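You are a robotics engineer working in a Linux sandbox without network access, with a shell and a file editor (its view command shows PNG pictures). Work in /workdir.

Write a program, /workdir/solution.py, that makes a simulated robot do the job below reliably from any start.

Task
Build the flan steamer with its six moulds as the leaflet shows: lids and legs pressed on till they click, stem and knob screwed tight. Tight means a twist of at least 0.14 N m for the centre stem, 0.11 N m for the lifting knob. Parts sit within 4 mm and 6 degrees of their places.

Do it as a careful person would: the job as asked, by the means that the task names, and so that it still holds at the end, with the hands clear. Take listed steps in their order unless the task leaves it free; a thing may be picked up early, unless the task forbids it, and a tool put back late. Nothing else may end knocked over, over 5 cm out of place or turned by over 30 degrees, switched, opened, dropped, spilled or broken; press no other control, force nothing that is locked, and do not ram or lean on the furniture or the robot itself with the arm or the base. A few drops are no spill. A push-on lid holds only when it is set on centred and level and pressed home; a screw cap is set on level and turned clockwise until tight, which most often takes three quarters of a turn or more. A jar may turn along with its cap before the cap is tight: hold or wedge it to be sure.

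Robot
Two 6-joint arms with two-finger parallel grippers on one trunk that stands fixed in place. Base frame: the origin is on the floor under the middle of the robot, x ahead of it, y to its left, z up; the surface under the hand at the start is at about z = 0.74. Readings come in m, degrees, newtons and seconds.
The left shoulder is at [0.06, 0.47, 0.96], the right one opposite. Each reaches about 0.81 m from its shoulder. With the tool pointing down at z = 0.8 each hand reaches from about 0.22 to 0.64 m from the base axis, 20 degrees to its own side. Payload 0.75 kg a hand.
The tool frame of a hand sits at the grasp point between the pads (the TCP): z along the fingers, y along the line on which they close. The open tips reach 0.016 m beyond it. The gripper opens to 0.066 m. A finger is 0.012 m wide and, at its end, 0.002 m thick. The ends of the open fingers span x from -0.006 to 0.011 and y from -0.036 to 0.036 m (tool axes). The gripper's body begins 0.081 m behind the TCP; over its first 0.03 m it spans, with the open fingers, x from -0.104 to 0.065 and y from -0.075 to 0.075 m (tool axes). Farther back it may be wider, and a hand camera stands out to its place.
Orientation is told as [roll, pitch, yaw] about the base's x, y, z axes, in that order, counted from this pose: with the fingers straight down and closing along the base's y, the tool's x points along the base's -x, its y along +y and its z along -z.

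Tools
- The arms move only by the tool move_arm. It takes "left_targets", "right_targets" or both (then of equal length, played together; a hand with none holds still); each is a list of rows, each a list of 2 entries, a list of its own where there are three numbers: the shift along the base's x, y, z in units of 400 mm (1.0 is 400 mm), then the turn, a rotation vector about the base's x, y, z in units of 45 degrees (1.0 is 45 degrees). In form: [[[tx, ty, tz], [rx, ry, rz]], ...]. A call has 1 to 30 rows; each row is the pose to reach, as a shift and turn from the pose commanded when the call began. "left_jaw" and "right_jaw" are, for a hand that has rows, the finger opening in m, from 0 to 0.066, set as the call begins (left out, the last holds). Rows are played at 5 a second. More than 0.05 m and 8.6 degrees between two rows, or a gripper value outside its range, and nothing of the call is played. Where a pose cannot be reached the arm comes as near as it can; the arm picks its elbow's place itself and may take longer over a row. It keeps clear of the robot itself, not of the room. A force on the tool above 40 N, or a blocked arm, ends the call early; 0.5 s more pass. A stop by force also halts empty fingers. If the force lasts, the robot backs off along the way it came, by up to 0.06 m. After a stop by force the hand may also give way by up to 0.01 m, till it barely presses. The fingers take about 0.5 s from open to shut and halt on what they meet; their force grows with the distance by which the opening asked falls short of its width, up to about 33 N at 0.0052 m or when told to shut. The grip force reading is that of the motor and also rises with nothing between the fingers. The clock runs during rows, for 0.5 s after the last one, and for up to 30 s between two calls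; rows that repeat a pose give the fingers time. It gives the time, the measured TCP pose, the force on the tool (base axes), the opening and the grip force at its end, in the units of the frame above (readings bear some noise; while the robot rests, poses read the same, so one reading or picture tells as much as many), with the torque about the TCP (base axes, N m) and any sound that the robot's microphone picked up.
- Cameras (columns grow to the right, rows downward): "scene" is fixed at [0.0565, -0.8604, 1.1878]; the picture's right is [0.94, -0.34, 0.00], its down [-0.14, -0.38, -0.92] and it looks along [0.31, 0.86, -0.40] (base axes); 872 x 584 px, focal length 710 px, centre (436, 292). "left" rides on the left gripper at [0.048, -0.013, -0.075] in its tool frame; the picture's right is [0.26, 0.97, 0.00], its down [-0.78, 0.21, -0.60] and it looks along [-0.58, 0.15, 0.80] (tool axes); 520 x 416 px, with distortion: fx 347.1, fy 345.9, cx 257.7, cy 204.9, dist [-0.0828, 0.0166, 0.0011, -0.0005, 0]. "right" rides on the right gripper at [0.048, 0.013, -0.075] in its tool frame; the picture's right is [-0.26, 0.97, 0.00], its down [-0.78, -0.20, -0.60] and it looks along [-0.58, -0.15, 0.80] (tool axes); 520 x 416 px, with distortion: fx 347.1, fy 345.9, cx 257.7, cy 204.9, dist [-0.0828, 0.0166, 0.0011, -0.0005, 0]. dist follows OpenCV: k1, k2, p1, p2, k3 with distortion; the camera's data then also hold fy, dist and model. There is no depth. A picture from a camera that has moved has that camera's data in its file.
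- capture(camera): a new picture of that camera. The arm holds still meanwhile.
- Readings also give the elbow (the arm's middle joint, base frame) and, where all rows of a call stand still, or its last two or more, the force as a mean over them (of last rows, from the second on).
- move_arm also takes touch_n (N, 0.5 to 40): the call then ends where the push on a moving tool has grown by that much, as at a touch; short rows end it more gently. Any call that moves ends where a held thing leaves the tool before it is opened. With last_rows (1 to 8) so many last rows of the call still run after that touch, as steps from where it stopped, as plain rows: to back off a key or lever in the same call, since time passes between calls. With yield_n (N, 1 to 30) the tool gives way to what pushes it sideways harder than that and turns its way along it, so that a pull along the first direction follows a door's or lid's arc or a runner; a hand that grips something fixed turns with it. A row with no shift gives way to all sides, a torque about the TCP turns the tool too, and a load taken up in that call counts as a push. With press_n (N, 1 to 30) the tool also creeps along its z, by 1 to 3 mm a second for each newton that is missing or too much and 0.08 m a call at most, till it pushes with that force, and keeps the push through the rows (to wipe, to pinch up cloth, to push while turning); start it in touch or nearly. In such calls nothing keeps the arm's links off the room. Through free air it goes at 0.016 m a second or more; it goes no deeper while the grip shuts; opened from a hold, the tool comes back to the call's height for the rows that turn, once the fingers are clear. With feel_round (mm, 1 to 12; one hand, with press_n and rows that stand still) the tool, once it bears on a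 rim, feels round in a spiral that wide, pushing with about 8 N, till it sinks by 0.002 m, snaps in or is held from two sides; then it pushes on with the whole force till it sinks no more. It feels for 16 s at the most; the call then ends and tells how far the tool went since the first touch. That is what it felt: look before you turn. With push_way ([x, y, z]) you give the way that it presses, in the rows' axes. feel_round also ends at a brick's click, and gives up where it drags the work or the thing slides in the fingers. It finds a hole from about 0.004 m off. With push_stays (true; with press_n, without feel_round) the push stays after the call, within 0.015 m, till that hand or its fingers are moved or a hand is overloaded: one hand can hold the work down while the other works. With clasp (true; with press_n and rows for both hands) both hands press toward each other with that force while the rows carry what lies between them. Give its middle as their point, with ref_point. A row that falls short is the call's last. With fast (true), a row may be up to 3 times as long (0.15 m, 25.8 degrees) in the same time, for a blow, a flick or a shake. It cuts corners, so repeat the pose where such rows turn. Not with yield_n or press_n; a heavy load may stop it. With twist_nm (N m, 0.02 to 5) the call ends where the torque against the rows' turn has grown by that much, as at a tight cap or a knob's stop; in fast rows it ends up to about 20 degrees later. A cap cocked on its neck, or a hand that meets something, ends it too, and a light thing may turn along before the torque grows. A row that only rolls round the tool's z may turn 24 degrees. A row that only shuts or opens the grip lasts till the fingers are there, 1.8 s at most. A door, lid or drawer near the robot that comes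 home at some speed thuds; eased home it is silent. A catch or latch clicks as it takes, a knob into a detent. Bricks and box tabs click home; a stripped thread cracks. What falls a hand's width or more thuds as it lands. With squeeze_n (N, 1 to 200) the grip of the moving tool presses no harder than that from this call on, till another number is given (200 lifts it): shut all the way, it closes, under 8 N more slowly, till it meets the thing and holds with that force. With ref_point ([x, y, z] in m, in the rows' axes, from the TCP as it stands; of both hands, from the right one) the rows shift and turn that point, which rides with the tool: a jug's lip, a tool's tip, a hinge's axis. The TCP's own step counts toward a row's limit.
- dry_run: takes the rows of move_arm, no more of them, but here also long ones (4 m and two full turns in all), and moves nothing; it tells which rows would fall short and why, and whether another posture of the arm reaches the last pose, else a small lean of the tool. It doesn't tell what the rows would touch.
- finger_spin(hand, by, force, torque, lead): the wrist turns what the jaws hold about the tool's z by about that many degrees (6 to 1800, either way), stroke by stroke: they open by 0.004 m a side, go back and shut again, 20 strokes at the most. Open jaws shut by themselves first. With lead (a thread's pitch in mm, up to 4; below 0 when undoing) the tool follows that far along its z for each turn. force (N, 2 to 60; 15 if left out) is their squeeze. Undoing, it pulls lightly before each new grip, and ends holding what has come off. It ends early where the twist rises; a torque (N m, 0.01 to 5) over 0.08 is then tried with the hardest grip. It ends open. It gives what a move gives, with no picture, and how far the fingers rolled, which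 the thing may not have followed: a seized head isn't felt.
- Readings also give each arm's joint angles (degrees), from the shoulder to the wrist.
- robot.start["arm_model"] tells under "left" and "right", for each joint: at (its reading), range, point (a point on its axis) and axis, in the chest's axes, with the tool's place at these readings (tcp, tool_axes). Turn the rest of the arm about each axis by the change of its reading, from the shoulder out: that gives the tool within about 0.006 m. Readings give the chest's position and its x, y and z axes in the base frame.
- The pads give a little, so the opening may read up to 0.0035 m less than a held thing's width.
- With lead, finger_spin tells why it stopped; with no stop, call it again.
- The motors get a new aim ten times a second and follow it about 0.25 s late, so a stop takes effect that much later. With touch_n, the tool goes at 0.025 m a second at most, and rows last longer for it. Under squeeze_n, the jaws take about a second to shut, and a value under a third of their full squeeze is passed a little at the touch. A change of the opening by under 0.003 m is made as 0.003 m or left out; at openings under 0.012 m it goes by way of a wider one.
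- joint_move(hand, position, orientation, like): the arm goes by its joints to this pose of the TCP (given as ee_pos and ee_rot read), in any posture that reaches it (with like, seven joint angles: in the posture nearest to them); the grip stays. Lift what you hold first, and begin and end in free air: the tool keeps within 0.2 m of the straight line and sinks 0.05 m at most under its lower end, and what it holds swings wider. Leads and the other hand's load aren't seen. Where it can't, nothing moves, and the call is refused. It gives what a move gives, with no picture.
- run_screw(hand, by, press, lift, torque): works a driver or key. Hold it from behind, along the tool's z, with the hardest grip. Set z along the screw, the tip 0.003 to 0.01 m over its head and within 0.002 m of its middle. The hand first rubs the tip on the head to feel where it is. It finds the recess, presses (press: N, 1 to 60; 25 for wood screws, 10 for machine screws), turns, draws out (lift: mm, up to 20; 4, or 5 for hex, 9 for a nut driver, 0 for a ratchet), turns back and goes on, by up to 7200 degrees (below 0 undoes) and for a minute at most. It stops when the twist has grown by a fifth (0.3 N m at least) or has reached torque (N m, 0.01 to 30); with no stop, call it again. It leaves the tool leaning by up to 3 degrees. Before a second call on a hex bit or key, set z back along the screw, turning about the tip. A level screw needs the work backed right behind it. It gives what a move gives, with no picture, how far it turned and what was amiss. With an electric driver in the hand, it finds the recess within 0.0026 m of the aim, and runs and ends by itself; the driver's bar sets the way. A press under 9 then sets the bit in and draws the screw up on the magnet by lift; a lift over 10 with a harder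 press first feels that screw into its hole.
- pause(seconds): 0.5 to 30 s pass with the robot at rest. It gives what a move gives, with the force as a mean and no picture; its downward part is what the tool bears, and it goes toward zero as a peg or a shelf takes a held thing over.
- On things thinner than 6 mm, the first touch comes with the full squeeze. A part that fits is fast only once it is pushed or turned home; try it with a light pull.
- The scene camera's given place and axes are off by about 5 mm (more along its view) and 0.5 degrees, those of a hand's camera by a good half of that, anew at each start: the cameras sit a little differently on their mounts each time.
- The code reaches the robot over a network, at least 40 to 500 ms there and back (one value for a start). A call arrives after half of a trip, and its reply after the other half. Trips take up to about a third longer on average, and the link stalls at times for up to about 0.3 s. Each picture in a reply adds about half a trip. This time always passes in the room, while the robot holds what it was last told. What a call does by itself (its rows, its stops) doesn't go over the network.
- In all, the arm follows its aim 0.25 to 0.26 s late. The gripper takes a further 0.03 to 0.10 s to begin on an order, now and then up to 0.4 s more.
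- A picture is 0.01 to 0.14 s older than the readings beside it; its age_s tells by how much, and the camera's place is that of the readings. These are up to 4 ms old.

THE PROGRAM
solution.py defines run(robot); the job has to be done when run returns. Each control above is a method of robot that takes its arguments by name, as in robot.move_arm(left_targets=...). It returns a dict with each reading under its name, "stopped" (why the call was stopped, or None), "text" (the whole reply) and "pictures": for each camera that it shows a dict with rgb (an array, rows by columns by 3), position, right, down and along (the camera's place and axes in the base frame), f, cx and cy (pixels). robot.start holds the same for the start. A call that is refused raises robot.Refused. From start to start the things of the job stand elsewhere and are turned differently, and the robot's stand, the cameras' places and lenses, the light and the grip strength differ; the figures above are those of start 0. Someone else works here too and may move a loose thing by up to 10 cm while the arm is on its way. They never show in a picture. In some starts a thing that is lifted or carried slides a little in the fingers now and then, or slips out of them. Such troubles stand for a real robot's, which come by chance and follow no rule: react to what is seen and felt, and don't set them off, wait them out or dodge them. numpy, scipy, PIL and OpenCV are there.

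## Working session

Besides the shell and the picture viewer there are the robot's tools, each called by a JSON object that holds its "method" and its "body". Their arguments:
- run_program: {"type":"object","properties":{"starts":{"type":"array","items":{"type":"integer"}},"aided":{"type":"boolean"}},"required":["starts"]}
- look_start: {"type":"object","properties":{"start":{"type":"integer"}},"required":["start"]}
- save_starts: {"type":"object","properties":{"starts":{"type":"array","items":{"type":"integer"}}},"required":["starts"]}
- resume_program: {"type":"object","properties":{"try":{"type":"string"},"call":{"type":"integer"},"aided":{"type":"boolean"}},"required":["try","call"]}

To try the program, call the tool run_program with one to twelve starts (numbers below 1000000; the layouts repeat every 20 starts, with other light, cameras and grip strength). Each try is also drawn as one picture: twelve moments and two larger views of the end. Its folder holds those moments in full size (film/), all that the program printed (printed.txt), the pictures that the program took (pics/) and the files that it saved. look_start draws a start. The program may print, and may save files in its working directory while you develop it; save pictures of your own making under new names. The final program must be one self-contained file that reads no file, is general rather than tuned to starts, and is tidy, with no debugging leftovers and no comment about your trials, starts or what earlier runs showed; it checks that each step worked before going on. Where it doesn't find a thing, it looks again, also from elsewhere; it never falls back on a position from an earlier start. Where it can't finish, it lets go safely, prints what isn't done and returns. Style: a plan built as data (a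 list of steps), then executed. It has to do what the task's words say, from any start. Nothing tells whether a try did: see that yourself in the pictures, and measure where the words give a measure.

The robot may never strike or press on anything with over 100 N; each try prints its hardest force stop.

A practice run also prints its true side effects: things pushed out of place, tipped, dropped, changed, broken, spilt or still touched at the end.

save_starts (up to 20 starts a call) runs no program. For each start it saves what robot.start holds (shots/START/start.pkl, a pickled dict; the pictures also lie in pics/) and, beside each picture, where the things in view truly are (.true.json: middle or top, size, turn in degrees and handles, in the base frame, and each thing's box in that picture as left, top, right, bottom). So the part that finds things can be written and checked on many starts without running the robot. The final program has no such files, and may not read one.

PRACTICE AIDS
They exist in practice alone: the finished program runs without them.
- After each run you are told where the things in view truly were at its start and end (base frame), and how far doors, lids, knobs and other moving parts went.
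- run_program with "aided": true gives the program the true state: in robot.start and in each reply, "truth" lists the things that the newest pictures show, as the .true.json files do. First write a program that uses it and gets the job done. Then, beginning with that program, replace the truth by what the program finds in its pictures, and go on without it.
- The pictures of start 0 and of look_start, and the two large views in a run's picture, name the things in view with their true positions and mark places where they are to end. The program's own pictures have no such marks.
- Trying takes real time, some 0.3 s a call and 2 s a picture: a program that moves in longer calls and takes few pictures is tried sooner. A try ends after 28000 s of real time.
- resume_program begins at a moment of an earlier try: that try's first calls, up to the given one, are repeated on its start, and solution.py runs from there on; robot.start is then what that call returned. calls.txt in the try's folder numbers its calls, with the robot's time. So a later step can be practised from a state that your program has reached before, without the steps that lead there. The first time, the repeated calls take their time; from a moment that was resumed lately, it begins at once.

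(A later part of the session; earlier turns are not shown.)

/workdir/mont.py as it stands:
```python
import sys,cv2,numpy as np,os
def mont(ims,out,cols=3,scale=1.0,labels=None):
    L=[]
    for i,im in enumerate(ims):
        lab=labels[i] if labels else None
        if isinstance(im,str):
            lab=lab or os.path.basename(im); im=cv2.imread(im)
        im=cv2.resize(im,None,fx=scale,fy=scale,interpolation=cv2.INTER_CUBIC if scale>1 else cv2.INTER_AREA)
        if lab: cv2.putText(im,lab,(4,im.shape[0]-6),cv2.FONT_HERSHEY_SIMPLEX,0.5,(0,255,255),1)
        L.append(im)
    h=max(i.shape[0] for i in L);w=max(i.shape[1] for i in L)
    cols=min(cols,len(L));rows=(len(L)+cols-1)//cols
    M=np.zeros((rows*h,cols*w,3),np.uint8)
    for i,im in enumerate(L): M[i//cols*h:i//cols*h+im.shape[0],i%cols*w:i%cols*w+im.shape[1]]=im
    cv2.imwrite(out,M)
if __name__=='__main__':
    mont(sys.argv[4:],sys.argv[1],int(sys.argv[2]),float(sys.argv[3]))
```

```bash
cd /workdir; cat src/40_arm.py src/50_room.py
```

```text
# ---------------------------------------------------------------- the arms

OPEN = 0.066
STIFFNESS = np.array([2.4, 5.0, 5.0, 2.4, 2.4, 1.0]) / DEG


class Trouble(Exception):
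    """A step did not go as planned."""


def read_pose(reply, hand):
    turn = Rotation.from_euler("xyz", reply[hand + "_ee_rot"], degrees=True).as_matrix()
    return frame(reply[hand + "_ee_pos"], turn @ FINGERS_DOWN)


def line(a, b, step, angle=7.5 * DEG):
    """Poses on the straight way from a to b, b included."""
    turn = rot_log(b[:3, :3] @ a[:3, :3].T)
    n = max(1, int(np.ceil(max(norm(b[:3, 3] - a[:3, 3]) / step, norm(turn) / angle))))
    return [frame(a[:3, 3] + k / n * (b - a)[:3, 3], rot_exp(k / n * turn) @ a[:3, :3]) for k in range(1, n + 1)]


class Arm:
    """Moves one hand to true poses, leading each joint by its friction and sag."""

    def __init__(self, robot, belief, hand):
        start = robot.start
        self.robot, self.belief, self.hand = robot, belief, hand
        self.shoulder = np.array(start["arm_model"][hand]["point"][1]) + start["chest position"]
        self.tool = Tool(belief, self.shoulder)
        self.camera = Node(belief, self.tool, np.eye(4), spread(2.5, 3.0, 0.25, 0.25))
        self.aim = read_pose(start, hand)
        self.lead_trim = np.zeros((2, 6))
        self.load = None
        self.clicks = 0
        self.note(start)

    def note(self, reply):
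        self.reading = reading = read_pose(reply, self.hand)
        self.width = reply[self.hand + "_grip_width"]
        self.push = reply[self.hand + "_force"][2]
        self.twist = -reading[:3, 2] @ reply[self.hand + "_moment"]
        self.clicks += any(row.startswith("heard") and ("snap" in row or "click" in row)
                           for row in reply["text"].splitlines())
        self.tool.read(reading)

    def pose(self):
        return self.tool.pose()

    def distance(self, point):
        return norm((point - self.shoulder)[:2])

    def has_dropped(self):
        return self.load is not None and self.width < 0.5 * HOLDS[self.load.kind].width * MM

    def lead(self, q):
        """How far the aim must be from each joint for it to move down (row 0) or up (row 1)."""
        load = self.tool.load(q)
        return self.lead_trim + DEG * np.array([[-0.17, -0.25 - 2.4 * load[1], -0.1 - 2.0 * load[2], -0.2, -0.15, -0.2],
                                                [0.17, -0.25, 0.1, 0.2, 0.25, 0.2]])

    def joint_aim(self):
        return joints_for(self.shoulder, self.aim)

    def aim_to_push(self, force):
        """The joint aim that pushes straight down with about this force from where the arm is."""
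        pose, axes, points = forward(self.shoulder, self.tool.q)
        bend = force * (axes * cross(pose[:3, 3] - points, -UP)).sum(1) / STIFFNESS
        low, high = self.lead(self.tool.q)
        return self.tool.q + np.clip((low + high) / 2 + 3 * bend, low, high) + bend

    def take_aim(self):
        """Gives the arm an absolute aim where it is, so that the aim is known again."""
        pose = forward(self.shoulder, self.aim_to_push(0))[0]
        angles = Rotation.from_matrix(pose[:3, :3] @ FINGERS_DOWN).as_euler("xyz", degrees=True)
        self.aim = forward(self.shoulder, self.tool.q)[0]
        with contextlib.suppress(self.robot.Refused):
            self.note(self.robot.joint_move(hand=self.hand, position=pose[:3, 3].tolist(), orientation=angles.tolist()))
            self.aim = pose

    def send(self, poses, **options):
        """Plays commanded poses as rows. Gives False if the robot stopped early."""
        for first in range(0, len(poses), 30):
            batch = poses[first:first + 30]
            options[self.hand + "_targets"] = [[((p - self.aim)[:3, 3] / 0.4).tolist(),
                                                (rot_log(p[:3, :3] @ self.aim[:3, :3].T) / (45 * DEG)).tolist()]
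                                               for p in batch]
            reply = self.robot.move_arm(**options)
            self.note(reply)
            self.aim = batch[-1]
            if reply["stopped"] or "out of reach" in reply["text"]:
                self.take_aim()
                return False
        return True

    def play(self, aims, **options):
        poses = [self.aim]
        for aim in aims:
            poses += line(poses[-1], forward(self.shoulder, aim)[0], 0.048, 8.3 * DEG)
        return self.send(poses[1:], **options)

    def bear_down(self, force, rows=3):
        return self.play(np.linspace(self.joint_aim(), self.aim_to_push(force), rows + 1)[1:])

    def roll(self, by, step, rest=0, **options):
        """Turns the last joint alone."""
        poses = [self.aim @ frame(rotation=rot_z(a)) for a in np.linspace(0, by, 1 + int(np.ceil(abs(by) / step)))[1:]]
        return self.send(poses + poses[-1:] * rest, **options)

    def set_jaw(self, opening, rows=2):
        self.send([self.aim] * rows, **{self.hand + "_jaw": float(min(opening, OPEN))})

    def follow(self, poses, rest=1, free=True, **options):
        """Takes the tool through true poses, one a row. In free air it learns from where it comes to rest."""
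        path = [self.tool.q] + [self.tool.reading_for(pose) for pose in poses]
        aims, bias, way = [], self.joint_aim() - self.tool.q, np.zeros(6)
        for before, q in zip(path, path[1:]):
            low, high = self.lead(q)
            step = q - before
            moving = np.abs(step) > 0.012 * DEG
            new = np.where(moving, np.where(step > 0, high, low), np.clip(bias, low, high))
            if not aims and np.abs(new - bias).max() > 0.3 * DEG:
                aims.append(before + bias + 0.8 * (new - bias))
            way = np.where(way * step > 0, way + step, np.where(moving, step, way))
            bias = new
            aims.append(q + bias)
        done = self.play(aims + aims[-1:] * rest, **options)
        if self.has_dropped() or not done:
            raise Trouble("a part slipped out" if self.has_dropped() else "a move was stopped")
        if free:
            miss = np.clip(path[-1] - self.tool.q, -0.5 * DEG, 0.5 * DEG)
            went = (self.tool.q - path[0]) * way > 0
            self.lead_trim += 0.4 * miss * [way < -0.1 * DEG, way > 0.1 * DEG] * np.where(went, 1, 0.5)

    def go(self, pose, step=0.02, **options):
        """A straight move of the tool."""
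        self.follow(line(self.pose(), pose, step), **options)

    def settle(self, pose, point, within, free=True):
        """Moves to a pose again and again till a point of the tool is this near to its place."""
        for _ in range(6):
            miss = apply(self.pose(), point) - apply(pose, point)
            if norm(miss[:2]) < within and abs(miss[2]) < 1.5 * MM:
                return
            self.go(pose, 0.01, free=free)

    def finger_corners(self):
        spans = np.array([[[0, self.width / 2, 0]], [[0, -self.width / 2, 0]]])
        return (FINGERS + spans) * (1, SIDE[self.hand], 1)

    def picture(self):
        return self.robot.capture(camera=self.hand)["pictures"][self.hand]

    def look(self):
        """A new view from the hand's camera, without the fingers."""
        view = View(self.picture(), self.camera, self.width).recalled()
        for corners in self.finger_corners():
            outer = corners[0] + 0.6 * (corners[0] - corners[1])
            for piece in (np.vstack([corners[:4], outer, corners[-2:]]), corners[3:]):
                hull = cv2.convexHull(view.project(piece, self.camera.relative()).round().astype(np.int32))
                cv2.fillConvexPoly(view.clear, hull, 0)
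                cv2.polylines(view.clear, [hull], True, 0, 9)
        return view

    def find_camera(self):
        """Learns where the camera sits from the outline of the open fingers; tells if they were seen."""
        picture = self.picture()
        self.camera.local = inverse(self.reading) @ picture_pose(picture)
        points, tangents = [], []
        for corners in self.finger_corners():
            for a, b, n in zip(corners, corners[1:], (30, 6, 40)):
                points.append(a + np.linspace(0.1, 0.9, n)[:, None] * (b - a))
                tangents.append(np.tile((b - a) / norm(b - a), (n, 1)))
        lines = np.vstack(points), np.vstack(tangents), np.ones(152)
        return fit_outlines(View(picture, self.camera, self.width), lambda: {self.tool: lines}, 0.8, 40) > 0.8


# ---------------------------------------------------------------- the room

COUNTS = {"base": 1, "shelf": 1, "lid": 6, "mould": 6, "stem": 1, "knob": 1, "leg": 3}
EVERYWHERE = np.ones(MAP.shape[:2], bool)


def doubt(kind, across, along, tip, turn):
    """Sigmas of a part's pose; the turn of a round part does not count."""
    return spread(across, along, tip, turn if kind in ("base", "shelf", "knob") else 0.001)


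def around(point, radius):
    return norm((MAP - point)[..., :2]) < radius


class Room:
    """What has been found: the parts, the trays and the leaflet."""

    def __init__(self, belief):
        self.belief = belief
        self.lost = [Part(belief, kind, np.eye(4), np.zeros(6)) for kind, n in COUNTS.items() for _ in range(n)]
        self.base = self.lost[0]
        self.parts = []
        self.last_seen = {}
        self.in_tray = self.in_table = self.leaflet = None

    def steamer(self):
        return [part for part in self.parts if part.rides_on(self.base)]

    def loose(self, kind):
        return [part for part in self.parts if part.kind == kind and part.parent is None]

    def forget(self, part):
        self.last_seen[part.kind] = part.place()
        part.put(None, part.pose(), np.zeros(6))
        self.parts.remove(part)
        self.lost.insert(0, part)

    def read_table(self, views):
        """Finds the blue trays, the table between them, and the foot of the white leaflet."""
        red, _, blue = cv2.split(table_picture(views) + 1)
        blueness = (blue - red) / (blue + red)
        trays = patches(blueness > 0.12, 0.025)[:2]
        if len(trays) < 2:
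            raise Trouble("the two trays were not found")
        self.in_tray = depth_inside(trays)
        self.in_table = depth_inside([cv2.convexHull(np.vstack(trays))])
        table = MAP[self.in_table > 0]
        wood = np.median(blueness[(self.in_table > 0) & (self.in_tray < 0)])
        behind = (self.in_table < 0) & (MAP[..., 0] > table[:, 0].mean())
        self.leaflet = frame((table[:, 0].max() + 0.06, table[:, 1].mean(), TABLE_Z)), 0.3
        for corners in patches(behind & (blueness > wood / 2) & (red > 70), 0.01)[:1]:
            ends = MAP[tuple(cv2.approxPolyDP(corners, 5, True)[:, 0, ::-1].T)]
            left, right = max(zip(ends, np.roll(ends, 1, 0)), key=lambda pair: pair[0][1] - pair[1][1])
            self.leaflet = frame((left + right) / 2, rot_z(bearing(left - right) - np.pi / 2)), norm(left - right) / 2

    def floor(self, point):
        """The height of what a thing stands on there, and how sure that is in mm."""
        depth = on_map(self.in_tray, point)
        return (TRAY_Z if depth > 0 else TABLE_Z), (0.3 if abs(depth) > 0.012 else 2.0)

    def columns(self, without=None):
        """The parts as upright columns: x, y, top, radius."""
        found = [np.zeros((0, 4))]
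        for part in self.parts:
            if part is not without:
                pose, radii = part.pose(), part.shape.discs[:, 3]
                tops = apply(pose, part.shape.discs[:, :3]) + np.outer(radii * np.sin(tilt(pose)), UP)
                found.append(np.c_[tops, radii])
        return np.vstack(found)

    def gaps(self, without=None):
        """For each place of the map, how far it is to the nearest part."""
        free = np.ones(MAP.shape[:2], np.uint8)
        for x, y, _, radius in (self.columns(without) - (*MAP[0, 0], 0)) / GRID:
            cv2.circle(free, (round(y), round(x)), round(radius), 0, -1)
        return GRID * cv2.distanceTransform(free, cv2.DIST_L2, 5)

    def best_spot(self, allowed, cost):
        """The pose on the table or a tray at the allowed place of least cost."""
        if not allowed.any():
            raise Trouble("there is no free place on the table")
        point = MAP[allowed][cost[allowed].argmin()]
        return frame((*point[:2], self.floor(point)[0]))

    def candidates(self, kind, views, area, count):
        if kind in ("base", "shelf"):
            wider = cv2.dilate(area.astype(np.uint8), np.ones((55, 55), np.uint8)) > 0
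            scores, turns = spider_map(score_map(views, SEAT, wider))
        else:
            scores, turns = score_map(views, SHAPES[kind], area), np.zeros(area.shape)
        return [frame((*MAP[index][:2], self.floor(MAP[index])[0]), rot_z(turns[index] + more * DEG))
                for score, index in peaks(scores * area, count, 0.015) if score > 0.1
                for more in ((0, 15, 30) if kind == "knob" else (0,))]

    def try_at(self, part, pose, views, across):
        """Fits the part near a pose to the views; gives how well they bear it out."""
        part.put(None, pose, doubt(part.kind, across, self.floor(pose[:3, 3])[1], 0.1, 5))
        shares = [fit(view.recalled(), [part], self.parts, 0.5, int(4 * across)) for view in views]
        shares = [share for share in shares if share is not None]
        return sum(shares) / (len(shares) + 0.15)

    def locate(self, kind, views, area=EVERYWHERE, across=3.0):
        """Looks in the views for the lost parts of a kind. Gives the likeliest places that it turned down."""
        lost = [part for part in self.lost if part.kind == kind]
        room = min(SHAPES[kind].radius, 0.03) - 5 * MM
        poses = self.candidates(kind, views, area & (self.gaps() > room), 2 * len(lost) + 4) if lost else []
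        tried = [(1.0, pose) for pose in poses]
        for need in (0.68, 0.52):
            waiting, tried = sorted(tried, key=lambda entry: -entry[0]), []
            for share, pose in waiting:
                if not lost or on_map(self.gaps(), pose[:3, 3]) < room:
                    continue
                known = self.belief.snapshot()
                share = self.try_at(lost[0], pose, views, across) if share > need else share
                if share > need and on_map(self.gaps(), lost[0].place()) > room:
                    self.lost.remove(lost[0])
                    self.parts.append(lost.pop(0))
                else:
                    self.belief.restore(known)
                    tried.append((share, pose))
        return [pose[:3, 3] for _, pose in tried[:3]]
```

```bash
cd /workdir; cat src/60_planning.py; cat src/90_dev.py; cat dev.py
```

```text
# ---------------------------------------------------------------- grips and ways

class Hold(NamedTuple):
    """How a kind of part is held and put in its place. Lengths are in mm."""
    height: float  # middle of the pads' contact on the part's axis
    depth: float  # how far the fingertips reach past it
    lowest: float  # the fingertips stay above this height of the part
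    width: float  # opening when it is held
    opening: float  # opening to take it and to let it go
    entries: tuple = (0,)  # heights over its place at which it must find its way in
    rest: float = 0  # height over its place at which it lies before it is pressed or screwed
    grip_turns: int = 24  # turns in which it can be taken
    place_turns: int = 24  # turns in which it fits its place
    easy_lean: float = 15  # lean of the hand, in degrees, that does it little harm


HOLDS = {
    "base": Hold(21, 5.5, 15.5, 5, 22, easy_lean=25),
    "mould": Hold(38, 12, 10, 51, 66, (6.5,), easy_lean=30),
    "lid": Hold(16.5, 4.5, 12, 16, 34, (6,), 1.5),
    "leg": Hold(60, 10, 40, 12.5, 28, (9,), 1.3),
    "pin": Hold(73, 3.5, 69, 4.5, 28),
    "shelf": Hold(16, 8, 7.5, 21.6, 36, (9,), place_turns=3),
    "stem": Hold(124, 12, 100, 22.8, 40, (90.5, 12.5), 3.4, easy_lean=10),
    "knob": Hold(19, 7, 9, 38.5, 54, (11,), 5.5, grip_turns=8),
}
TURNS = np.arange(24) * 15 * DEG
LEANS = DEG * np.array(sorted({sign * a for a in (0, 4, 8, 12, 16, 20, 25, 30, 36, 42, 48, 54, 60) for sign in (1, -1)},
                              key=abs))
HOVER = 0.045
LEAST_BEND = 33 * DEG


def grip_pose(hold, turn, lean, off_axis=PAD_MIDDLE):
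    """The tool's pose in the frame of the part that it holds."""
    axes = tool_axes(turn, lean)
    height = max(hold.height, hold.lowest + hold.depth * np.cos(lean) + 6 * abs(np.sin(lean)))
    return frame(height * MM * UP - axes @ (off_axis, 0, TIP - hold.depth * MM), axes)


def hand_points(opening):
    """Points on the fingers, the gripper's body and the camera, in the tool frame."""
    points = [(48 + x, y, -62) for x in (-12, 12) for y in (-25, -10, 10, 25)]
    for z in (17, 11, 4, -4, -14, -24, -35, -47, -60, -72):
        back, front, thick = (np.interp(-z, (-17, 16, 35, 60), sizes)
                              for sizes in ((-2.5, -13, -20, -22), (10, 16, 23, 26), (3, 15, 32, 42)))
        points += [(x, side * (opening / MM / 2 + y), z) for x in np.linspace(back, front, 3)
                   for y in np.linspace(0, thick, 3) for side in (1, -1)]
    points += [(x, y, z) for i, x in enumerate(np.linspace(-104, 65, 12)) for j, y in enumerate(np.linspace(-75, 75, 11))
               for z in ((-81, -111, -160) if i in (0, 11) or j in (0, 10) else (-81,))]
    return MM * np.array(points)


def part_points(part):
    """Points on a held part, in the tool frame."""
    ring = np.array([rot_z(a)[:, 0] for a in TURNS[::3]])
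    discs = part.shape.discs
    return apply(part.relative(), (discs[:, None, :3] + discs[:, None, 3:] * ring).reshape(-1, 3))


def column_gap(points, columns, most):
    """The least distance from the points to the columns, up to most."""
    reach = columns[:, 3:] + most
    columns = columns[(columns[:, :3] + reach > points.min(0)).all(1) & (columns[:, :2] - reach < points.max(0)[:2]).all(1)]
    points = points[points[:, 2] < columns[:, 2].max(initial=0) + most]
    beside = np.hypot(points[:, :1] - columns[:, 0], points[:, 1:2] - columns[:, 1]) - columns[:, 3]
    above = points[:, 2:] - columns[:, 2]
    return np.where((beside > 0) & (above > 0), np.hypot(beside, above), np.maximum(beside, above)).min(initial=most)


class Planner:
    """Judges poses and ways of one arm, as the room is now, leaving one part out of account."""

    def __init__(self, room, arm, without=None):
        self.arm = arm
        self.leaflet, self.leaflet_half = inverse(room.leaflet[0]), room.leaflet[1] + 0.01
        rims = MAP[::3, ::3][np.abs(room.in_tray[::3, ::3]) < 3.5 * MM]
        self.columns = np.vstack([room.columns(without), np.c_[rims[:, :2], np.tile((0.752, 0.004), (len(rims), 1))],
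                                  (*arm.shoulder[:2], 1.0, 0.08)])

    def clearance(self, pose, points, most=0.03):
        _, _, joints = forward(self.arm.shoulder, joints_for(self.arm.shoulder, pose))
        forearm = np.linspace(joints[2], joints[3], 8)[3:] - 0.045 * UP
        points = np.vstack([apply(pose, points), forearm])
        ahead, aside, up = apply(self.leaflet, points).T
        to_leaflet = np.max([0.42 * up - 0.91 * ahead, np.abs(aside) - self.leaflet_half, up - 0.28], 0).min()
        return min(column_gap(points, self.columns, most), to_leaflet, points[:, 2].min() - TRAY_Z + 5 * MM)

    def strain(self, pose):
        """How awkward a pose is for the arm; infinite if it cannot work there."""
        q = self.arm.tool.reading_for(pose) / DEG
        if not (LEAST_BEND / DEG < q[2] < 155 and abs(q[3]) < 75 and 10 < q[4] < 118 and abs(q[5]) < 160):
            return np.inf
        return 0.15 * (q[5] / 90) ** 2 + 0.3 * (q[3] / 45) ** 2 + (max(0, 45 - q[2]) / 14) ** 2

    def cost(self, pose, points, rise):
        """Strain at the pose and above it, plus a cost for coming near to things."""
        strain = max(self.strain(pose), self.strain(shifted(pose, rise * UP)))
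        gap = self.clearance(pose, points, 0.014) if strain < np.inf else 0
        return strain + 3 * (1 - gap / 0.014) ** 2 if gap > 3 * MM else np.inf

    def place_costs(self, kind, place, grip):
        """The cost of putting a part on its place in each of TURNS."""
        hold = HOLDS[kind]
        points, rise = hand_points(hold.opening * MM), (hold.entries[0] + 12) * MM
        return np.array([self.cost(place @ frame(rotation=rot_z(turn)) @ grip, points, rise) for turn in TURNS])

    def best_grip(self, part, place):
        """The cost of the best grip that takes the part to its place, and that grip."""
        hold, pose = HOLDS[part.kind], part.pose()
        points, best = hand_points(hold.opening * MM), (np.inf, None)
        for lean in LEANS:
            least = (lean / DEG / hold.easy_lean) ** 2 * (1 if lean > 0 else 1.5)
            if least > best[0]:
                continue
            there = self.place_costs(part.kind, place, grip_pose(hold, 0, lean))
            there = least + np.tile(there.reshape(hold.place_turns, -1).min(0), hold.place_turns)
            for k in range(0, 24, 24 // hold.grip_turns):
                grip = grip_pose(hold, TURNS[k], lean)
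                if there[k] < best[0]:
                    best = min(best, (there[k] + self.cost(pose @ grip, points, HOVER), grip), key=lambda entry: entry[0])
        return best

    def best_turn(self, part, place):
        """The turn on its place that suits the held part best, or None."""
        every = 24 // HOLDS[part.kind].place_turns
        costs = self.place_costs(part.kind, place, inverse(part.relative()))[::every]
        return frame(rotation=rot_z(TURNS[::every][costs.argmin()])) if costs.min() < np.inf else None

    def within_reach(self, pose):
        """The pose with the fingers swung outward as far as the arm needs to get there."""
        axis = -rot_z(bearing(pose[:3, 3] - self.arm.shoulder))[:, 1]
        for lean in np.arange(0, 60, 2) * DEG:
            leaned = frame(pose[:3, 3], rot_exp(axis * lean) @ pose[:3, :3])
            if self.arm.tool.reading_for(leaned)[2] > LEAST_BEND - 2 * DEG:
                return leaned
        raise Trouble("a place is out of reach")

    def route(self, goal, opening):
        """Poses up from here, across as low as is safe, and down to the goal."""
        arm, here = self.arm, self.arm.pose()
        points = np.vstack([hand_points(opening)] + ([part_points(arm.load)] if arm.load else []))
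        for level in np.arange(0.80, 1.03, 0.0125):
            ends = [self.within_reach(shifted(pose, max(0, level - apply(pose, points)[:, 2].min()) * UP))
                    for pose in (here, goal)]
            a, b = (joints_for(arm.shoulder, end) for end in ends)
            rows = 2 + int(max(np.abs(b - a).max() / (7 * DEG), norm((ends[1] - ends[0])[:3, 3]) / 0.03))
            across = [forward(arm.shoulder, q)[0] for q in np.linspace(a, b, rows)]
            if all(self.clearance(pose, points) > 0.018 for pose in across):
                return line(here, ends[0], 0.03) + across + line(ends[1], goal, 0.025)
        raise Trouble("there is no free way")

    def viewpoints(self, point, distance):
        """Free poses from which the hand's camera sees a point, from different sides, best first."""
        arm, points, found = self.arm, hand_points(OPEN), []
        camera = arm.camera.local
        for turn, lean in itertools.product(TURNS, (-15 * DEG, 0, 20 * DEG)):
            axes = tool_axes(turn, lean)
            pose = frame(point - axes @ (camera[:3, 3] + distance * camera[:3, 2]), axes)
            if self.strain(pose) < np.inf and pose[2, 3] > 0.83 and self.clearance(pose, points) > 0.02:
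                found.append((self.strain(pose) + lean, turn, pose))
        chosen = []
        for _, turn, pose in sorted(found, key=lambda entry: entry[0]):
            if all(abs(wrap(turn - other)) > 55 * DEG for other, _ in chosen):
                chosen.append((turn, pose))
        return [pose for _, pose in chosen]
# ---------------------------------------------------------------- DEV ONLY
import pickle, time, traceback
class Recorder:
    def __init__(s, robot):
        s.robot=robot; s.start=robot.start; s.Refused=robot.Refused; s.log=[]; s.n=0
    def __getattr__(s, name):
        def call(**kw):
            r=getattr(s.robot,name)(**kw); s.n+=1
            q=dict(r); q['pictures']={c:{**p,'rgb':cv2.imencode('.webp',np.asarray(p['rgb']),[cv2.IMWRITE_WEBP_QUALITY,97])[1]} for c,p in r.get('pictures',{}).items()}
            s.log.append((name,dict(kw),q))
            extra=[l for l in r['text'].split('\n') if not l.startswith(('t:','left_','right_','chest','taken')) and "joints allow" not in l and not l.startswith("stops so far")]
            if extra or r['stopped']: print('  #%d'%s.n,name,'STOP' if r['stopped'] else '',r['stopped'] or '',' | '.join(extra)[:300])
            return r
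        return call
    def save(s):
        pickle.dump((s.start,s.log),open('rec.pkl','wb'))
np.set_printoptions(precision=2,suppress=True,linewidth=190)
def draw(view,parts,others=None,k=1,crop=None,flip=True):
    im=cv2.resize(np.ascontiguousarray(view.rgb[...,::-1]),None,fx=k,fy=k,interpolation=cv2.INTER_CUBIC);U=[]
    for c in cv2.findContours((view.clear<.5).astype(np.uint8),cv2.RETR_LIST,cv2.CHAIN_APPROX_SIMPLE)[0]: cv2.polylines(im,[(c*k).astype(np.int32)],True,(0,0,160))
    for p in parts:
        o=outline(view,p,parts if others is None else others,3.0)
        if len(o[0])==0: continue
        uv=(view.project(apply(p.pose(),o[0]))+.5)*k-.5;U.append(uv)
        for u in uv.round().astype(int):
            if 0<=u[0]<im.shape[1] and 0<=u[1]<im.shape[0]: im[u[1]:u[1]+1+(k>2),u[0]:u[0]+1+(k>2)]=(0,255,0)
    if crop and U:
        U=np.vstack(U);c=(U.min(0)+U.max(0))/2
        im=cv2.getRectSubPix(im,crop,(float(round(c[0])),float(round(c[1]))))
    return im[::-1,::-1].copy() if flip else im
import glob,pickle,sys,time,json
for f in sorted(glob.glob('/workdir/src/*.py')): exec(compile(open(f).read(),f,'exec'))
from mont import mont
def load(run):
    start,log=pickle.load(open(run+'/rec.pkl','rb'))
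    for n,kw,r in log:
        for p in r['pictures'].values(): p['rgb']=cv2.imdecode(p['rgb'],1)
    return start,log
def truth(s):
    T={};K={'steamer base':'base','pudding mould':'mould','mould lid':'lid','steamer shelf':'shelf','shelf leg':'leg'}
    for f in glob.glob('/workdir/shots/%d/pics/*.true.json'%(s%20)):
        for t in json.load(open(f))['things']: T[tuple(t['centre'])]=(K.get(t['name'],t['name']),np.array(t['centre']),t['yaw'])
    T=list(T.values());l=max([t[1] for t in T if t[0]=='leg'],key=lambda p:p[0])
    return T+[('leg',l+(-.07,0,0),0),('stem',l+(-.12,-.045,0),0)]
class Replay:
    def __init__(s,run): s.start,s.log=load(run);s.pics={h:[r for n,k,r in s.log if n=='capture' and k['camera']==h] for h in SIDE}
    def capture(s,camera): return s.pics[camera].pop(0)
```

```bash
cd /workdir; cat src/70_job.py
```

```text
# ---------------------------------------------------------------- the work

# Poses of the left hand, mirrored for the right, that look over the table from above everything on it:
# x, y, z, yaw and lean.
SURVEY = [(0.30, 0.15, 0.98, 30, 0), (0.42, 0.22, 0.97, 75, 0), (0.40, 0.10, 0.96, 0, 0), (0.36, 0.12, 0.98, -70, 0),
          (0.28, 0.25, 1.0, 0, -10), (0.47, 0.36, 1.0, 0, 0), (0.46, 0.32, 1.0, -125, 0), (0.28, 0.45, 1.0, 0, -10)]
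REST = SURVEY[-1]
SEEN = 0.55  # share of a part's outline that must lie on edges of the picture
NUDGES = MM * np.array([(0, 0, 0), (0, 0, 0), (1.8, 0, 0), (-1.8, 0, 0), (0, 1.5, 0), (0, -1.5, 0)])
WRIST_FRICTION = 0.06


def hand_pose(arm, x, y, z, yaw, lean):
    return frame((x, -SIDE[arm.hand] * y, z), tool_axes(SIDE[arm.hand] * yaw * DEG, lean * DEG))


class Slot:
    """A place for a part, on another part or on the table."""

    def __init__(self, carrier, local):
        self.carrier, self.local = carrier, local

    def pose(self):
        return self.carrier.pose() @ self.local if self.carrier else self.local

    def place(self):
        return self.pose()[:3, 3]


class Builder:
    def __init__(self, robot):
        self.belief = Belief()
        self.arms = [Arm(robot, self.belief, hand) for hand in ("right", "left")]
        self.room = Room(self.belief)
        self.in_work = None

    # -------- moving about

    def nearer_arm(self, point):
        return min(self.arms, key=lambda arm: arm.distance(point))

    def use(self, arm):
        """Lets this arm work, with the other one out of the way."""
        if arm is not self.arm:
            self.travel(hand_pose(self.arm, *REST))
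            self.arm = arm

    def travel(self, goal, opening=None):
        """Takes the hand to a pose, and sets its opening where that is safe."""
        arm = self.arm
        if opening is not None and opening < arm.width - 3 * MM:
            arm.set_jaw(opening, 1)
        arm.follow(Planner(self.room, arm, arm.load).route(goal, arm.width), rest=2)
        if opening is not None and opening > arm.width + 3 * MM:
            arm.set_jaw(opening, 1)

    def rise(self, by):
        arm = self.arm
        arm.go(Planner(self.room, arm).within_reach(shifted(arm.pose(), by * UP)), 0.01, free=False)

    # -------- seeing

    def sight(self, view, parts, sigmas, about=None, need=SEEN, tries=16):
        """Fits parts to a view, allowing that the first, which carries the others, has moved by sigmas.
        Gives the share of their outline that matched, or None if they are not in view."""
        known = self.belief.snapshot()
        parts[0].loosen(sigmas, about)
        share = fit(view, parts, self.room.parts, need, tries)
        if share is None or share < need:
            self.belief.restore(known)
        return share

    def sight_steamer(self, view, without=None):
        """Follows the steamer, which slides on the table when it is touched."""
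        parts = [part for part in self.room.steamer() if part is not without]
        for across, turn, tries in ((2, 1.5, 16), (7, 7, 80), (20, 25, 300)):
            share = self.sight(view, parts, spread(across, 0.3, 0.05, turn), tries=tries)
            if share is None or share >= SEEN:
                return share is not None
        return False

    def sight_load(self, view):
        """Follows the held part, which may have slid between the pads."""
        part, pads = self.arm.load, self.arm.pose() @ frame((PAD_MIDDLE, 0, 8 * MM))
        known = self.belief.snapshot()
        firm = self.sight(view, [part], spread(0.1, 0.1, 0.1, 0.05), need=0.5) or 0
        if firm < 0.56:
            fitted = self.belief.snapshot()
            self.belief.restore(known)
            need = max(0.5, firm + 0.12)
            if (self.sight(view, [part], (3 * MM, 0.3 * MM, 4 * MM, 0.3 * DEG, 6 * DEG, 0), pads, need, 120) or 0) < need:
                self.belief.restore(fitted)

    def sight_loose(self, view, target):
        """Checks that a part and its neighbours are where they were."""
        for part in sorted(self.room.parts, key=lambda part: norm(part.place() - target.place())):
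            tops = apply(part.pose(), part.shape.discs[:, :3])
            rim = (tops[:, None] + part.shape.discs[:, None, 3:] * np.vstack([np.eye(3)[:2], -np.eye(3)[:2]])).reshape(-1, 3)
            neighbour = (not part.rides_on(self.room.base) and norm(part.place() - target.place()) < 0.16
                         and view.shows(rim).mean() > 0.8)
            if part is target or neighbour:
                share = self.sight(view, [part], doubt(part.kind, 3, 0.3, 0.05, 4), need=0.5, tries=24)
                if (share or 0) < 0.5 if part is target else share is not None and share < 0.33:
                    self.room.forget(part)
                    raise Trouble(f"a {part.kind} is not where it was")

    def locate(self, kind, views, area=EVERYWHERE, across=3.0):
        turned_down = self.room.locate(kind, views, area, across)
        for arm in self.arms:
            arm.tool.read(arm.reading)
        return turned_down

    def search(self, kind, spots):
        """Looks closely at one spot after the other, from several sides, till a lost part of the kind is found."""
        missing = len(self.room.lost)
        for spot in spots:
            spot = np.array([*spot[:2], TRAY_Z + 0.015])
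            self.use(self.nearer_arm(spot))
            views = []
            for pose in Planner(self.room, self.arm).viewpoints(spot, 0.26)[:3]:
                self.travel(pose, OPEN)
                views.append(self.arm.look())
                self.locate(kind, views, around(spot, 0.15))
                if len(self.room.lost) < missing:
                    return

    def table_spots(self, first):
        """Spots that together cover the table, nearest to a point first."""
        table = MAP[self.room.in_table > 0]
        low, high = table.min(0), table.max(0)
        return sorted((np.array([x, y, TRAY_Z]) for x in np.linspace(low[0] + 0.07, high[0], 3)
                       for y in np.linspace(low[1], high[1], 6)), key=lambda spot: norm(spot - first))

    def survey(self, step):
        """Looks over the table with both hands and finds everything on it."""
        views = []
        for arm in self.arms:
            arm.take_aim()
            for higher in (0.0, 0.03, -0.03):
                arm.go(shifted(hand_pose(arm, *REST), higher * UP), 0.04, rest=2)
                if arm.find_camera():
                    break
        for arm in self.arms:
            for place in SURVEY:
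                arm.go(hand_pose(arm, *place), 0.04, rest=2)
                views.append(arm.look())
        room = self.room
        room.read_table(views)
        for view in views:
            self.locate("base", [view], (room.in_tray < -0.02) & (room.in_table > -0.04), 20)
        if room.base in room.lost:
            raise Trouble("the base was not found")
        for view in views:
            fit(view.recalled(), [room.base], tries=60)
        room.read_table(views)
        hints = {kind: self.locate(kind, views) for kind in COUNTS}
        for part in list(room.lost):
            self.search(part.kind, hints[part.kind])

    # -------- handling a part

    def close_on(self, hold):
        self.arm.set_jaw(0)
        if abs(self.arm.width - hold.width * MM) > 3.5 * MM:
            raise Trouble("the fingers did not close on the part")

    def take(self, part, grip):
        arm, hold = self.arm, HOLDS[part.kind]
        self.in_work = part
        self.travel(shifted(part.pose() @ grip, HOVER * UP), hold.opening * MM)
        self.sight_loose(arm.look(), part)
        arm.go(part.pose() @ grip, 0.012, rest=2)
        if (self.sight(arm.look(), [part], doubt(part.kind, 0.7, 0.2, 0.05, 1), need=0.45) or 0) < 0.3:
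            raise Trouble(f"a {part.kind} is not between the fingers")
        arm.settle(part.pose() @ grip, np.zeros(3), 1.0 * MM)
        self.close_on(hold)
        held = inverse(arm.pose()) @ part.pose()
        held[1, 3] -= apply(held, hold.height * MM * UP)[1]
        part.put(arm.tool, held, doubt(part.kind, 0.6, 0.5, 0.4, 1))
        arm.load = part
        self.rise(0.025)

    def let_go(self, carrier, local, sigmas):
        arm, part = self.arm, self.arm.load
        arm.bear_down(0)
        arm.load = None
        arm.set_jaw(HOLDS[part.kind].opening * MM)
        part.put(carrier, local, sigmas)

    def set_down(self, spot):
        """Puts the held part on a free spot."""
        arm, part = self.arm, self.arm.load
        turn = Planner(self.room, arm, part).best_turn(part, spot)
        if turn is None:
            raise Trouble(f"the {part.kind} cannot be set down as it is held")
        self.travel(shifted(spot @ turn @ inverse(part.relative()), 0.025 * UP))
        self.sight_load(arm.look())
        arm.go(shifted(spot @ turn @ inverse(part.relative()), -3 * MM * UP), 0.005, rest=2, free=False)
        self.let_go(None, frame((*part.place()[:2], spot[2, 3]), (spot @ turn)[:3, :3]), doubt(part.kind, 1, 0.3, 0.1, 1))
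        self.rise(0.035)
        self.sight_loose(arm.look(), part)

    def handy_spot(self, part):
        """A free spot for a part, well within the working arm's reach."""
        room, radius = self.room, part.shape.radius
        gaps = room.gaps(part)
        allowed = ((room.in_table > radius) & (np.abs(room.in_tray) > radius + 0.015) & (gaps > radius + 0.025)
                   & ~around(room.base.place(), 0.13 + radius))
        return room.best_spot(allowed, np.abs(self.arm.distance(MAP) - 0.42) + 0.2 * norm(MAP - part.place())
                              - 2 * np.minimum(gaps - radius, 0.06))

    def next_part(self, kind):
        """The part to take next: from the side that has more of them, the one nearest to its arm."""
        if not self.room.loose(kind):
            self.search(kind, self.table_spots(self.room.last_seen.get(kind, self.room.base.place())))
        parts = self.room.loose(kind)
        if not parts:
            raise Trouble(f"no {kind} was found")
        arms = [self.nearer_arm(part.place()) for part in parts]
        return min(zip(parts, arms), key=lambda pair: (pair[0] is not self.in_work, -arms.count(pair[1]),
                                                       pair[1].distance(pair[0].place())))

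    def fetch(self, kind, slots):
        """Takes up a part of the kind with a grip that suits one of the slots, which it gives."""
        while True:
            part, arm = self.next_part(kind)
            shared = any(self.nearer_arm(other.place()) is not arm for other in self.room.loose(kind))
            slots = sorted(slots, key=lambda slot: arm.distance(slot.place()), reverse=not shared)
            planner = Planner(self.room, arm, part)
            self.use(arm)
            for slot in slots:
                cost, grip = planner.best_grip(part, slot.pose())
                if cost < np.inf:
                    self.take(part, grip)
                    return slot
            spot = self.handy_spot(part)
            cost, grip = planner.best_grip(part, spot)
            if cost == np.inf or norm(spot[:3, 3] - part.place()) < 0.03:
                raise Trouble(f"there is no way to take the {kind} to its place")
            self.take(part, grip)
            self.set_down(spot)

    def insert(self, slot):
        """Brings the held part into its place, by sight, and feels that it went in. Gives the slot as it lies there."""
        arm, part = self.arm, self.arm.load
        hold = HOLDS[part.kind]
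        turn = Planner(self.room, arm, part).best_turn(part, slot.pose())
        if turn is None:
            raise Trouble(f"the {part.kind} cannot be put in as it is held")
        slot = Slot(slot.carrier, slot.local @ turn)

        def goal(height, nudge=np.zeros(3)):
            pose = shifted(slot.pose(), height * MM * UP) @ inverse(part.relative())
            return shifted(pose, rot_z(bearing(pose[:3, 0])) @ nudge)

        def look():
            view = arm.look()
            self.sight_load(view)
            return self.sight_steamer(view)

        self.travel(goal(hold.entries[0] + 22))
        seen = look()
        for entry in hold.entries:
            depth = max(entry - 6, hold.rest - 1.5)
            for nudge in NUDGES:
                arm.go(goal(entry + 4), 0.008, free=False)
                if not look() and not seen:
                    raise Trouble("the steamer is not where it was")
                arm.settle(goal(entry + 3, nudge), part.relative()[:3, 3], 0.7 * MM, entry == hold.entries[0])
                arm.go(goal(depth, nudge), 0.003, rest=2, free=False)
                if (part.place() - slot.place())[2] / MM < (entry + max(depth, hold.rest)) / 2:
                    break
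            else:
                raise Trouble(f"the {part.kind} does not go in")
        if depth > hold.rest:
            arm.go(goal(hold.rest - 1.5), 0.003, rest=2, free=False)
        return slot

    def press(self, most):
        """Pushes down harder and harder till there is a click."""
        arm, top = self.arm, self.arm.pose()[2, 3]
        for force in range(6, 48, 3):
            if arm.clicks or arm.push > most or arm.pose()[2, 3] < top - 6 * MM or not arm.bear_down(force, 2):
                break
        arm.bear_down(0, 4)

    def press_pin(self, leg):
        """Pushes a leg with the fingertips on its shoulder, as it would slide through a grip on its side."""
        arm, hold = self.arm, HOLDS["pin"]
        axes = inverse(leg.pose())[:3, :3] @ arm.pose()[:3, :3]
        turn = bearing(axes[:, 1]) - np.pi / 2
        grip = grip_pose(hold, turn, np.arcsin(axes[:, 2] @ rot_z(turn)[:, 0]))
        arm.go(leg.pose() @ grip, 0.008)
        self.sight_steamer(arm.look())
        arm.settle(leg.pose() @ grip, np.zeros(3), 0.8 * MM)
        self.close_on(hold)
        self.press(37)
        arm.set_jaw(hold.opening * MM)

    def check_seated(self, part, local):
        """Looks whether a part that was let go sits in its place."""
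        view = self.arm.look()
        self.sight_steamer(view, part)
        for sigmas in (np.zeros(6), doubt(part.kind, 4, 4, 6, 4)):
            if (self.sight(view, [part], sigmas, need=0.5, tries=60) or 0) >= 0.5:
                off = inverse(local) @ part.relative()
                if norm(off[:2, 3]) < 2.5 * MM and abs(off[2, 3]) < 2.5 * MM and tilt(off) < 4 * DEG:
                    return
                break
        part.put(None, part.pose(), doubt(part.kind, 2, 1, 1, 2))
        raise Trouble(f"the {part.kind} does not sit in its place")

    # -------- the kinds of step

    def set_up(self, step):
        """Stands the base where both arms can work on it."""
        room = self.room
        right, left = (arm.distance(MAP) for arm in self.arms)
        allowed = (room.in_table > 0.05) & (room.in_tray < -0.087) & (room.gaps(room.base) > 0.09)
        spot = room.best_spot(allowed, np.maximum(right + 0.03, left) + 3 * np.maximum(np.minimum(left, right) - 0.55, 0))
        if not self.arm.load:
            self.fetch("base", [Slot(None, spot)])
        self.set_down(spot)

    def open_slots(self, step):
        steamer = self.room.steamer()
        slots = [Slot(carrier, frame(np.multiply(place, MM))) for carrier in steamer if carrier.kind == step.carrier
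                 for place in step.places]
        return [slot for slot in slots
                if not any(part.kind == step.kind and norm(part.place() - slot.place()) < 0.012 for part in steamer)]

    def put_on(self, step):
        """Fills the step's places; a part that is to click is pressed home."""
        while slots := self.open_slots(step):
            if not self.arm.load:
                self.slot = self.fetch(step.kind, slots)
            arm, part = self.arm, self.arm.load
            arm.clicks = 0
            slot = self.insert(self.slot)
            if step.click:
                self.press(18 if part.kind == "leg" else 37)
                if not arm.clicks and part.kind != "leg":
                    raise Trouble(f"the {part.kind} did not click")
            local = slot.local if arm.clicks else shifted(slot.local, HOLDS[part.kind].rest * MM * UP)
            self.let_go(slot.carrier, local, doubt(part.kind, 0.6, 0.7, 0.4, 1))
            if step.click and not arm.clicks:
                self.press_pin(part)
                part.put(slot.carrier, slot.local, doubt(part.kind, 0.6, 0.7, 0.4, 1))
            self.rise(0.035)
            if not arm.clicks:
                self.check_seated(part, local)
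            if step.click and not arm.clicks:
                part.put(None, part.pose(), doubt(part.kind, 1, 1, 0.5, 1))
                raise Trouble(f"the {part.kind} did not click")

    def creep(self, need):
        """Turns on in small steps; tells whether the twist rose well over what is needed."""
        arm, twists_felt = self.arm, [0, 0]
        arm.bear_down(9)
        while arm.tool.q[5] < 167 * DEG and len(twists_felt) < 32 and max(twists_felt) < 2 * need:
            arm.roll(3 * DEG, 3 * DEG, 2)
            twists_felt.append(arm.twist - WRIST_FRICTION)
        return max(twists_felt) >= 2 * need or len(twists_felt) >= 32 and sorted(twists_felt)[-2] > 1.4 * need

    def tighten(self, step):
        """Screws a part down, stroke by stroke, bearing on it so that the steamer does not turn along."""
        part, hold = next(part for part in self.room.steamer() if part.kind == step.kind), HOLDS[step.kind]

        def upright(arm):
            """The grip from straight above that leaves the wrist the longest stroke."""
            stand = frame(part.place(), rot_z(bearing(part.pose()[:, 0])))
            poses = [stand @ grip_pose(hold, turn, 0, 0) for turn in TURNS[::3]]
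            return min(poses, key=lambda pose: abs(arm.tool.reading_for(pose)[5] + 140 * DEG))

        self.use(max(self.arms, key=lambda arm: min(arm.tool.reading_for(upright(arm))[2], 40 * DEG)))
        arm = self.arm
        self.travel(Planner(self.room, arm).within_reach(shifted(upright(arm), 0.04 * UP)), hold.opening * MM)
        for stroke in range(12):
            view = arm.look()
            self.sight_steamer(view, part)
            self.sight(view, [part], doubt(part.kind, 0.4, 0.7, 0.3, 6), need=0.5)
            arm.roll(arm.tool.reading_for(upright(arm))[5] - arm.tool.q[5] + 1e-6, 20 * DEG)
            arm.settle(upright(arm), np.zeros(3), 0.7 * MM)
            self.close_on(hold)
            arm.bear_down(9)
            start = arm.tool.q[5]
            tight = not arm.roll(160 * DEG - start, 11 * DEG, twist_nm=0.1) and self.creep(step.twist)
            part.local = part.local @ frame(rotation=rot_z(start - arm.tool.q[5]))
            part.put(part.parent, part.relative(), doubt(part.kind, 0.4, 0.8, 0.3, 3))
            arm.bear_down(0)
            arm.set_jaw(hold.opening * MM)
            if tight:
                self.rise(0.04)
                return
        raise Trouble(f"the {part.kind} does not get tight")

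    # -------- when something goes wrong

    def recover(self):
        """Frees the hand and finds what has just been lost."""
        arm = self.arm
        if arm.has_dropped():
            self.room.forget(arm.load)
            arm.load = None
        if not arm.load:
            arm.set_jaw(arm.width + 0.016)
        self.rise(0.03)
        for part in list(self.room.lost):
            if part.kind in self.room.last_seen and not arm.load:
                self.search(part.kind, [self.room.last_seen[part.kind]])

    def carry_out(self, step):
        for attempts_left in reversed(range(8)):
            try:
                return getattr(self, step.action)(step)
            except Trouble as trouble:
                print(f"{step.action} {step.kind}: {trouble}")
                if not attempts_left:
                    raise
            with contextlib.suppress(Trouble):
                self.recover()

    def stand_back(self):
        """Sets down whatever is held and takes the hand clear."""
        with contextlib.suppress(Trouble):
            if self.arm.load:
                self.set_down(self.handy_spot(self.arm.load))
        with contextlib.suppress(Trouble):
            self.travel(hand_pose(self.arm, *REST))


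# ---------------------------------------------------------------- the job, as the leaflet shows it

class Step(NamedTuple):
    action: str  # the method of Builder that does it
    kind: str
    carrier: str = None  # the kind of part that it goes on
    places: list = ()  # its places on each such part, in mm
    click: bool = False
    twist: float = 0.0  # in N m


PLAN = [
    Step("survey", "parts"),
    Step("set_up", "base"),
    Step("put_on", "mould", "base", [seat + 13.6 * UP for seat in SEATS]),
    Step("put_on", "lid", "mould", [36 * UP], click=True),
    Step("put_on", "leg", "base", [peg + 13 * UP for peg in PEGS], click=True),
    Step("put_on", "shelf", "base", [81 * UP]),
    Step("put_on", "stem", "base", [14.4 * UP]),
    Step("tighten", "stem", twist=0.14),
    Step("put_on", "mould", "shelf", [seat + 3.6 * UP for seat in SEATS]),
    Step("put_on", "lid", "mould", [36 * UP], click=True),
    Step("put_on", "knob", "stem", [147 * UP]),
    Step("tighten", "knob", twist=0.11),
]


def run(robot):
    builder = Builder(robot)
    for number, step in enumerate(PLAN):
        try:
            builder.carry_out(step)
        except (Trouble, robot.Refused) as trouble:
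            print(f"Stopped: {trouble}. Not done:", ", ".join(f"{s.action} {s.kind}" for s in PLAN[number:]))
            break
    else:
        print("The steamer is built.")
    builder.stand_back()
```

View /workdir/start0/pics/000_scene.png

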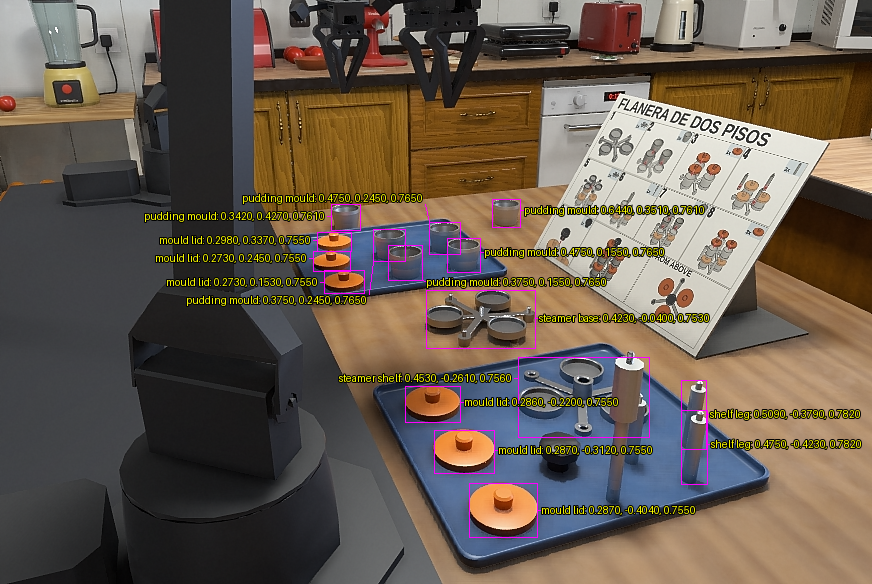

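```bash
cd /workdir; ls runs; ls runs/012_start0 runs/022_start0; cat ex/lib.py; cat h2.py; cat f1.py; ls shots/0 shots/0/pics; df -h . | tail -1
```

```text
003_start0
004_start0
005_start0
006_start0
007_start0
008_start0
009_start0
010_start0
012_start0
012_start17
012_start18
012_start2
012_start3
012_start4
012_start8
012_start9
013_start0
014_start0
015_start0
016_start0
017_start0
018_start0
019_start0
020_start0
021_start0
022_start0
runs/012_start0:
calls.txt
film
film.png
pics
printed.txt
rec.pkl
solution.py

runs/022_start0:
calls.txt
film
film.png
pics
printed.txt
rec.pkl
solution.py
state794.pkl
v00.png
v01.png
v02.png
v03.png
v04.png
v05.png
v06.png
v07.png
v08.png
def known0(B):
    P={'base':Part(B,'base',frame((.4226,-.0401,.74),rot_z(-12*DEG)),spread(3,.3,.05,2)),'shelf':Part(B,'shelf',frame((.453,-.261,.744)),spread(3,.3,.05,2))}
    for k,L in dict(mould=[(475,245),(475,155),(375,245),(375,155)],lid=[(298,337),(273,245),(273,153),(286,-220),(287,-312),(287,-404)],leg=[(509,-379),(475,-423),(439,-379)]).items():
        for i,(x,y) in enumerate(L): P[k+str(i)]=Part(B,k,frame((x*MM,y*MM,.744)),spread(3,.3,.05,.01))
    P['stem']=Part(B,'stem',frame((.3895,-.424,.744)),spread(3,.3,.05,.01));P['knob']=Part(B,'knob',frame((.368,-.362,.744),rot_z(22.5*DEG)),spread(3,.3,.05,10))
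    return P
def err(a,goal):
    p=a.pose();return 'dp %s dr %s'%((p[:3,3]-goal[:3,3])/MM,rot_log(p[:3,:3]@goal[:3,:3].T)/DEG)
def run(robot):
    robot=Recorder(robot)
    try: main(robot)
    except Exception: traceback.print_exc()
    robot.save()
from dev import *
SH={'L':np.array([.06,.47]),'R':np.array([.06,-.47])}
for s in range(20):
    T=truth(s);g=lambda k:[t[1][:2] for t in T if t[0]==k]
    st=pickle.load(open('shots/%d/start.pkl'%s,'rb'));sh={h:(np.array(st['arm_model'][h]['point'][1])+st['chest position']) for h in SIDE}
    leg=max(g('leg'),key=lambda p:p[0]);b=g('base')[0]
    d=lambda k,h:sorted(int(1000*norm(p-sh[h][:2])) for p in g(k) if (p[1]>b[1])==(h=='left'))
    print(s,'off',(leg-(.509,-.379)).round(3),'base',b.round(2),int(1000*norm(b-sh['left'][:2])),int(1000*norm(b-sh['right'][:2])),'M',d('mould','left'),'lidL',d('lid','left'),'lidR',d('lid','right'),'sh',d('shelf','right'),'leg',d('leg','right')[-1],'z%.2f'%sh['left'][2],sh['left'][:2].round(3))
from dev import *
import io,contextlib
def go(n):
  with contextlib.redirect_stdout(io.StringIO()) as o:
    R=Replay('runs/012_start%d'%n);B=Belief();A={h:Arm(R,B,h) for h in SIDE};T=truth(n);t0=time.time();W=Room(B);print('START',n,end=' ')
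    for a in A.values(): print('f%.2f'%a.fit_fingers(a.look(False)),end=' ')
    V=[A[h].look() for h in ('right','left') for k in range(8)]
    for v in V[:3]:
        W.locate('base',[v],np.abs(MAP[...,1])<.2,20)
        if W.parts: break
    for v in V: fit(v.recalled(),W.parts,tries=60)
    W.read_table(V);print('leaflet',W.leaflet[0][:2,3],'%.0f %.2f'%(bearing(W.leaflet[0][:,0])/DEG,W.leaflet[1]),'%.0fs'%(time.time()-t0))
    for k in COUNTS: W.locate(k,V)
    for p in W.parts:
        t=min(T,key=lambda t:norm(t[1][:2]-p.place()[:2]));d=norm(t[1][:2]-p.place()[:2])*1000
        print('%s%.0f'%(p.kind[:2],d) if d<15 else '%s%s'%(p.kind,p.place()[:2]),end=' ')
    print('lost',[p.kind for p in W.lost],'%.0fs'%(time.time()-t0),end='')
  return o.getvalue()
if __name__=='__main__':
    from multiprocessing import Pool
    for o in Pool(2).imap(go,[int(x) for x in sys.argv[1:]]): print(o)
shots/0:
pics
start.pkl

shots/0/pics:
000_left.json
000_left.png
000_left.true.json
000_right.json
000_right.png
000_right.true.json
000_scene.json
000_scene.png
000_scene.true.json
/dev/vda        252G  2.0G   80G   3% /
```

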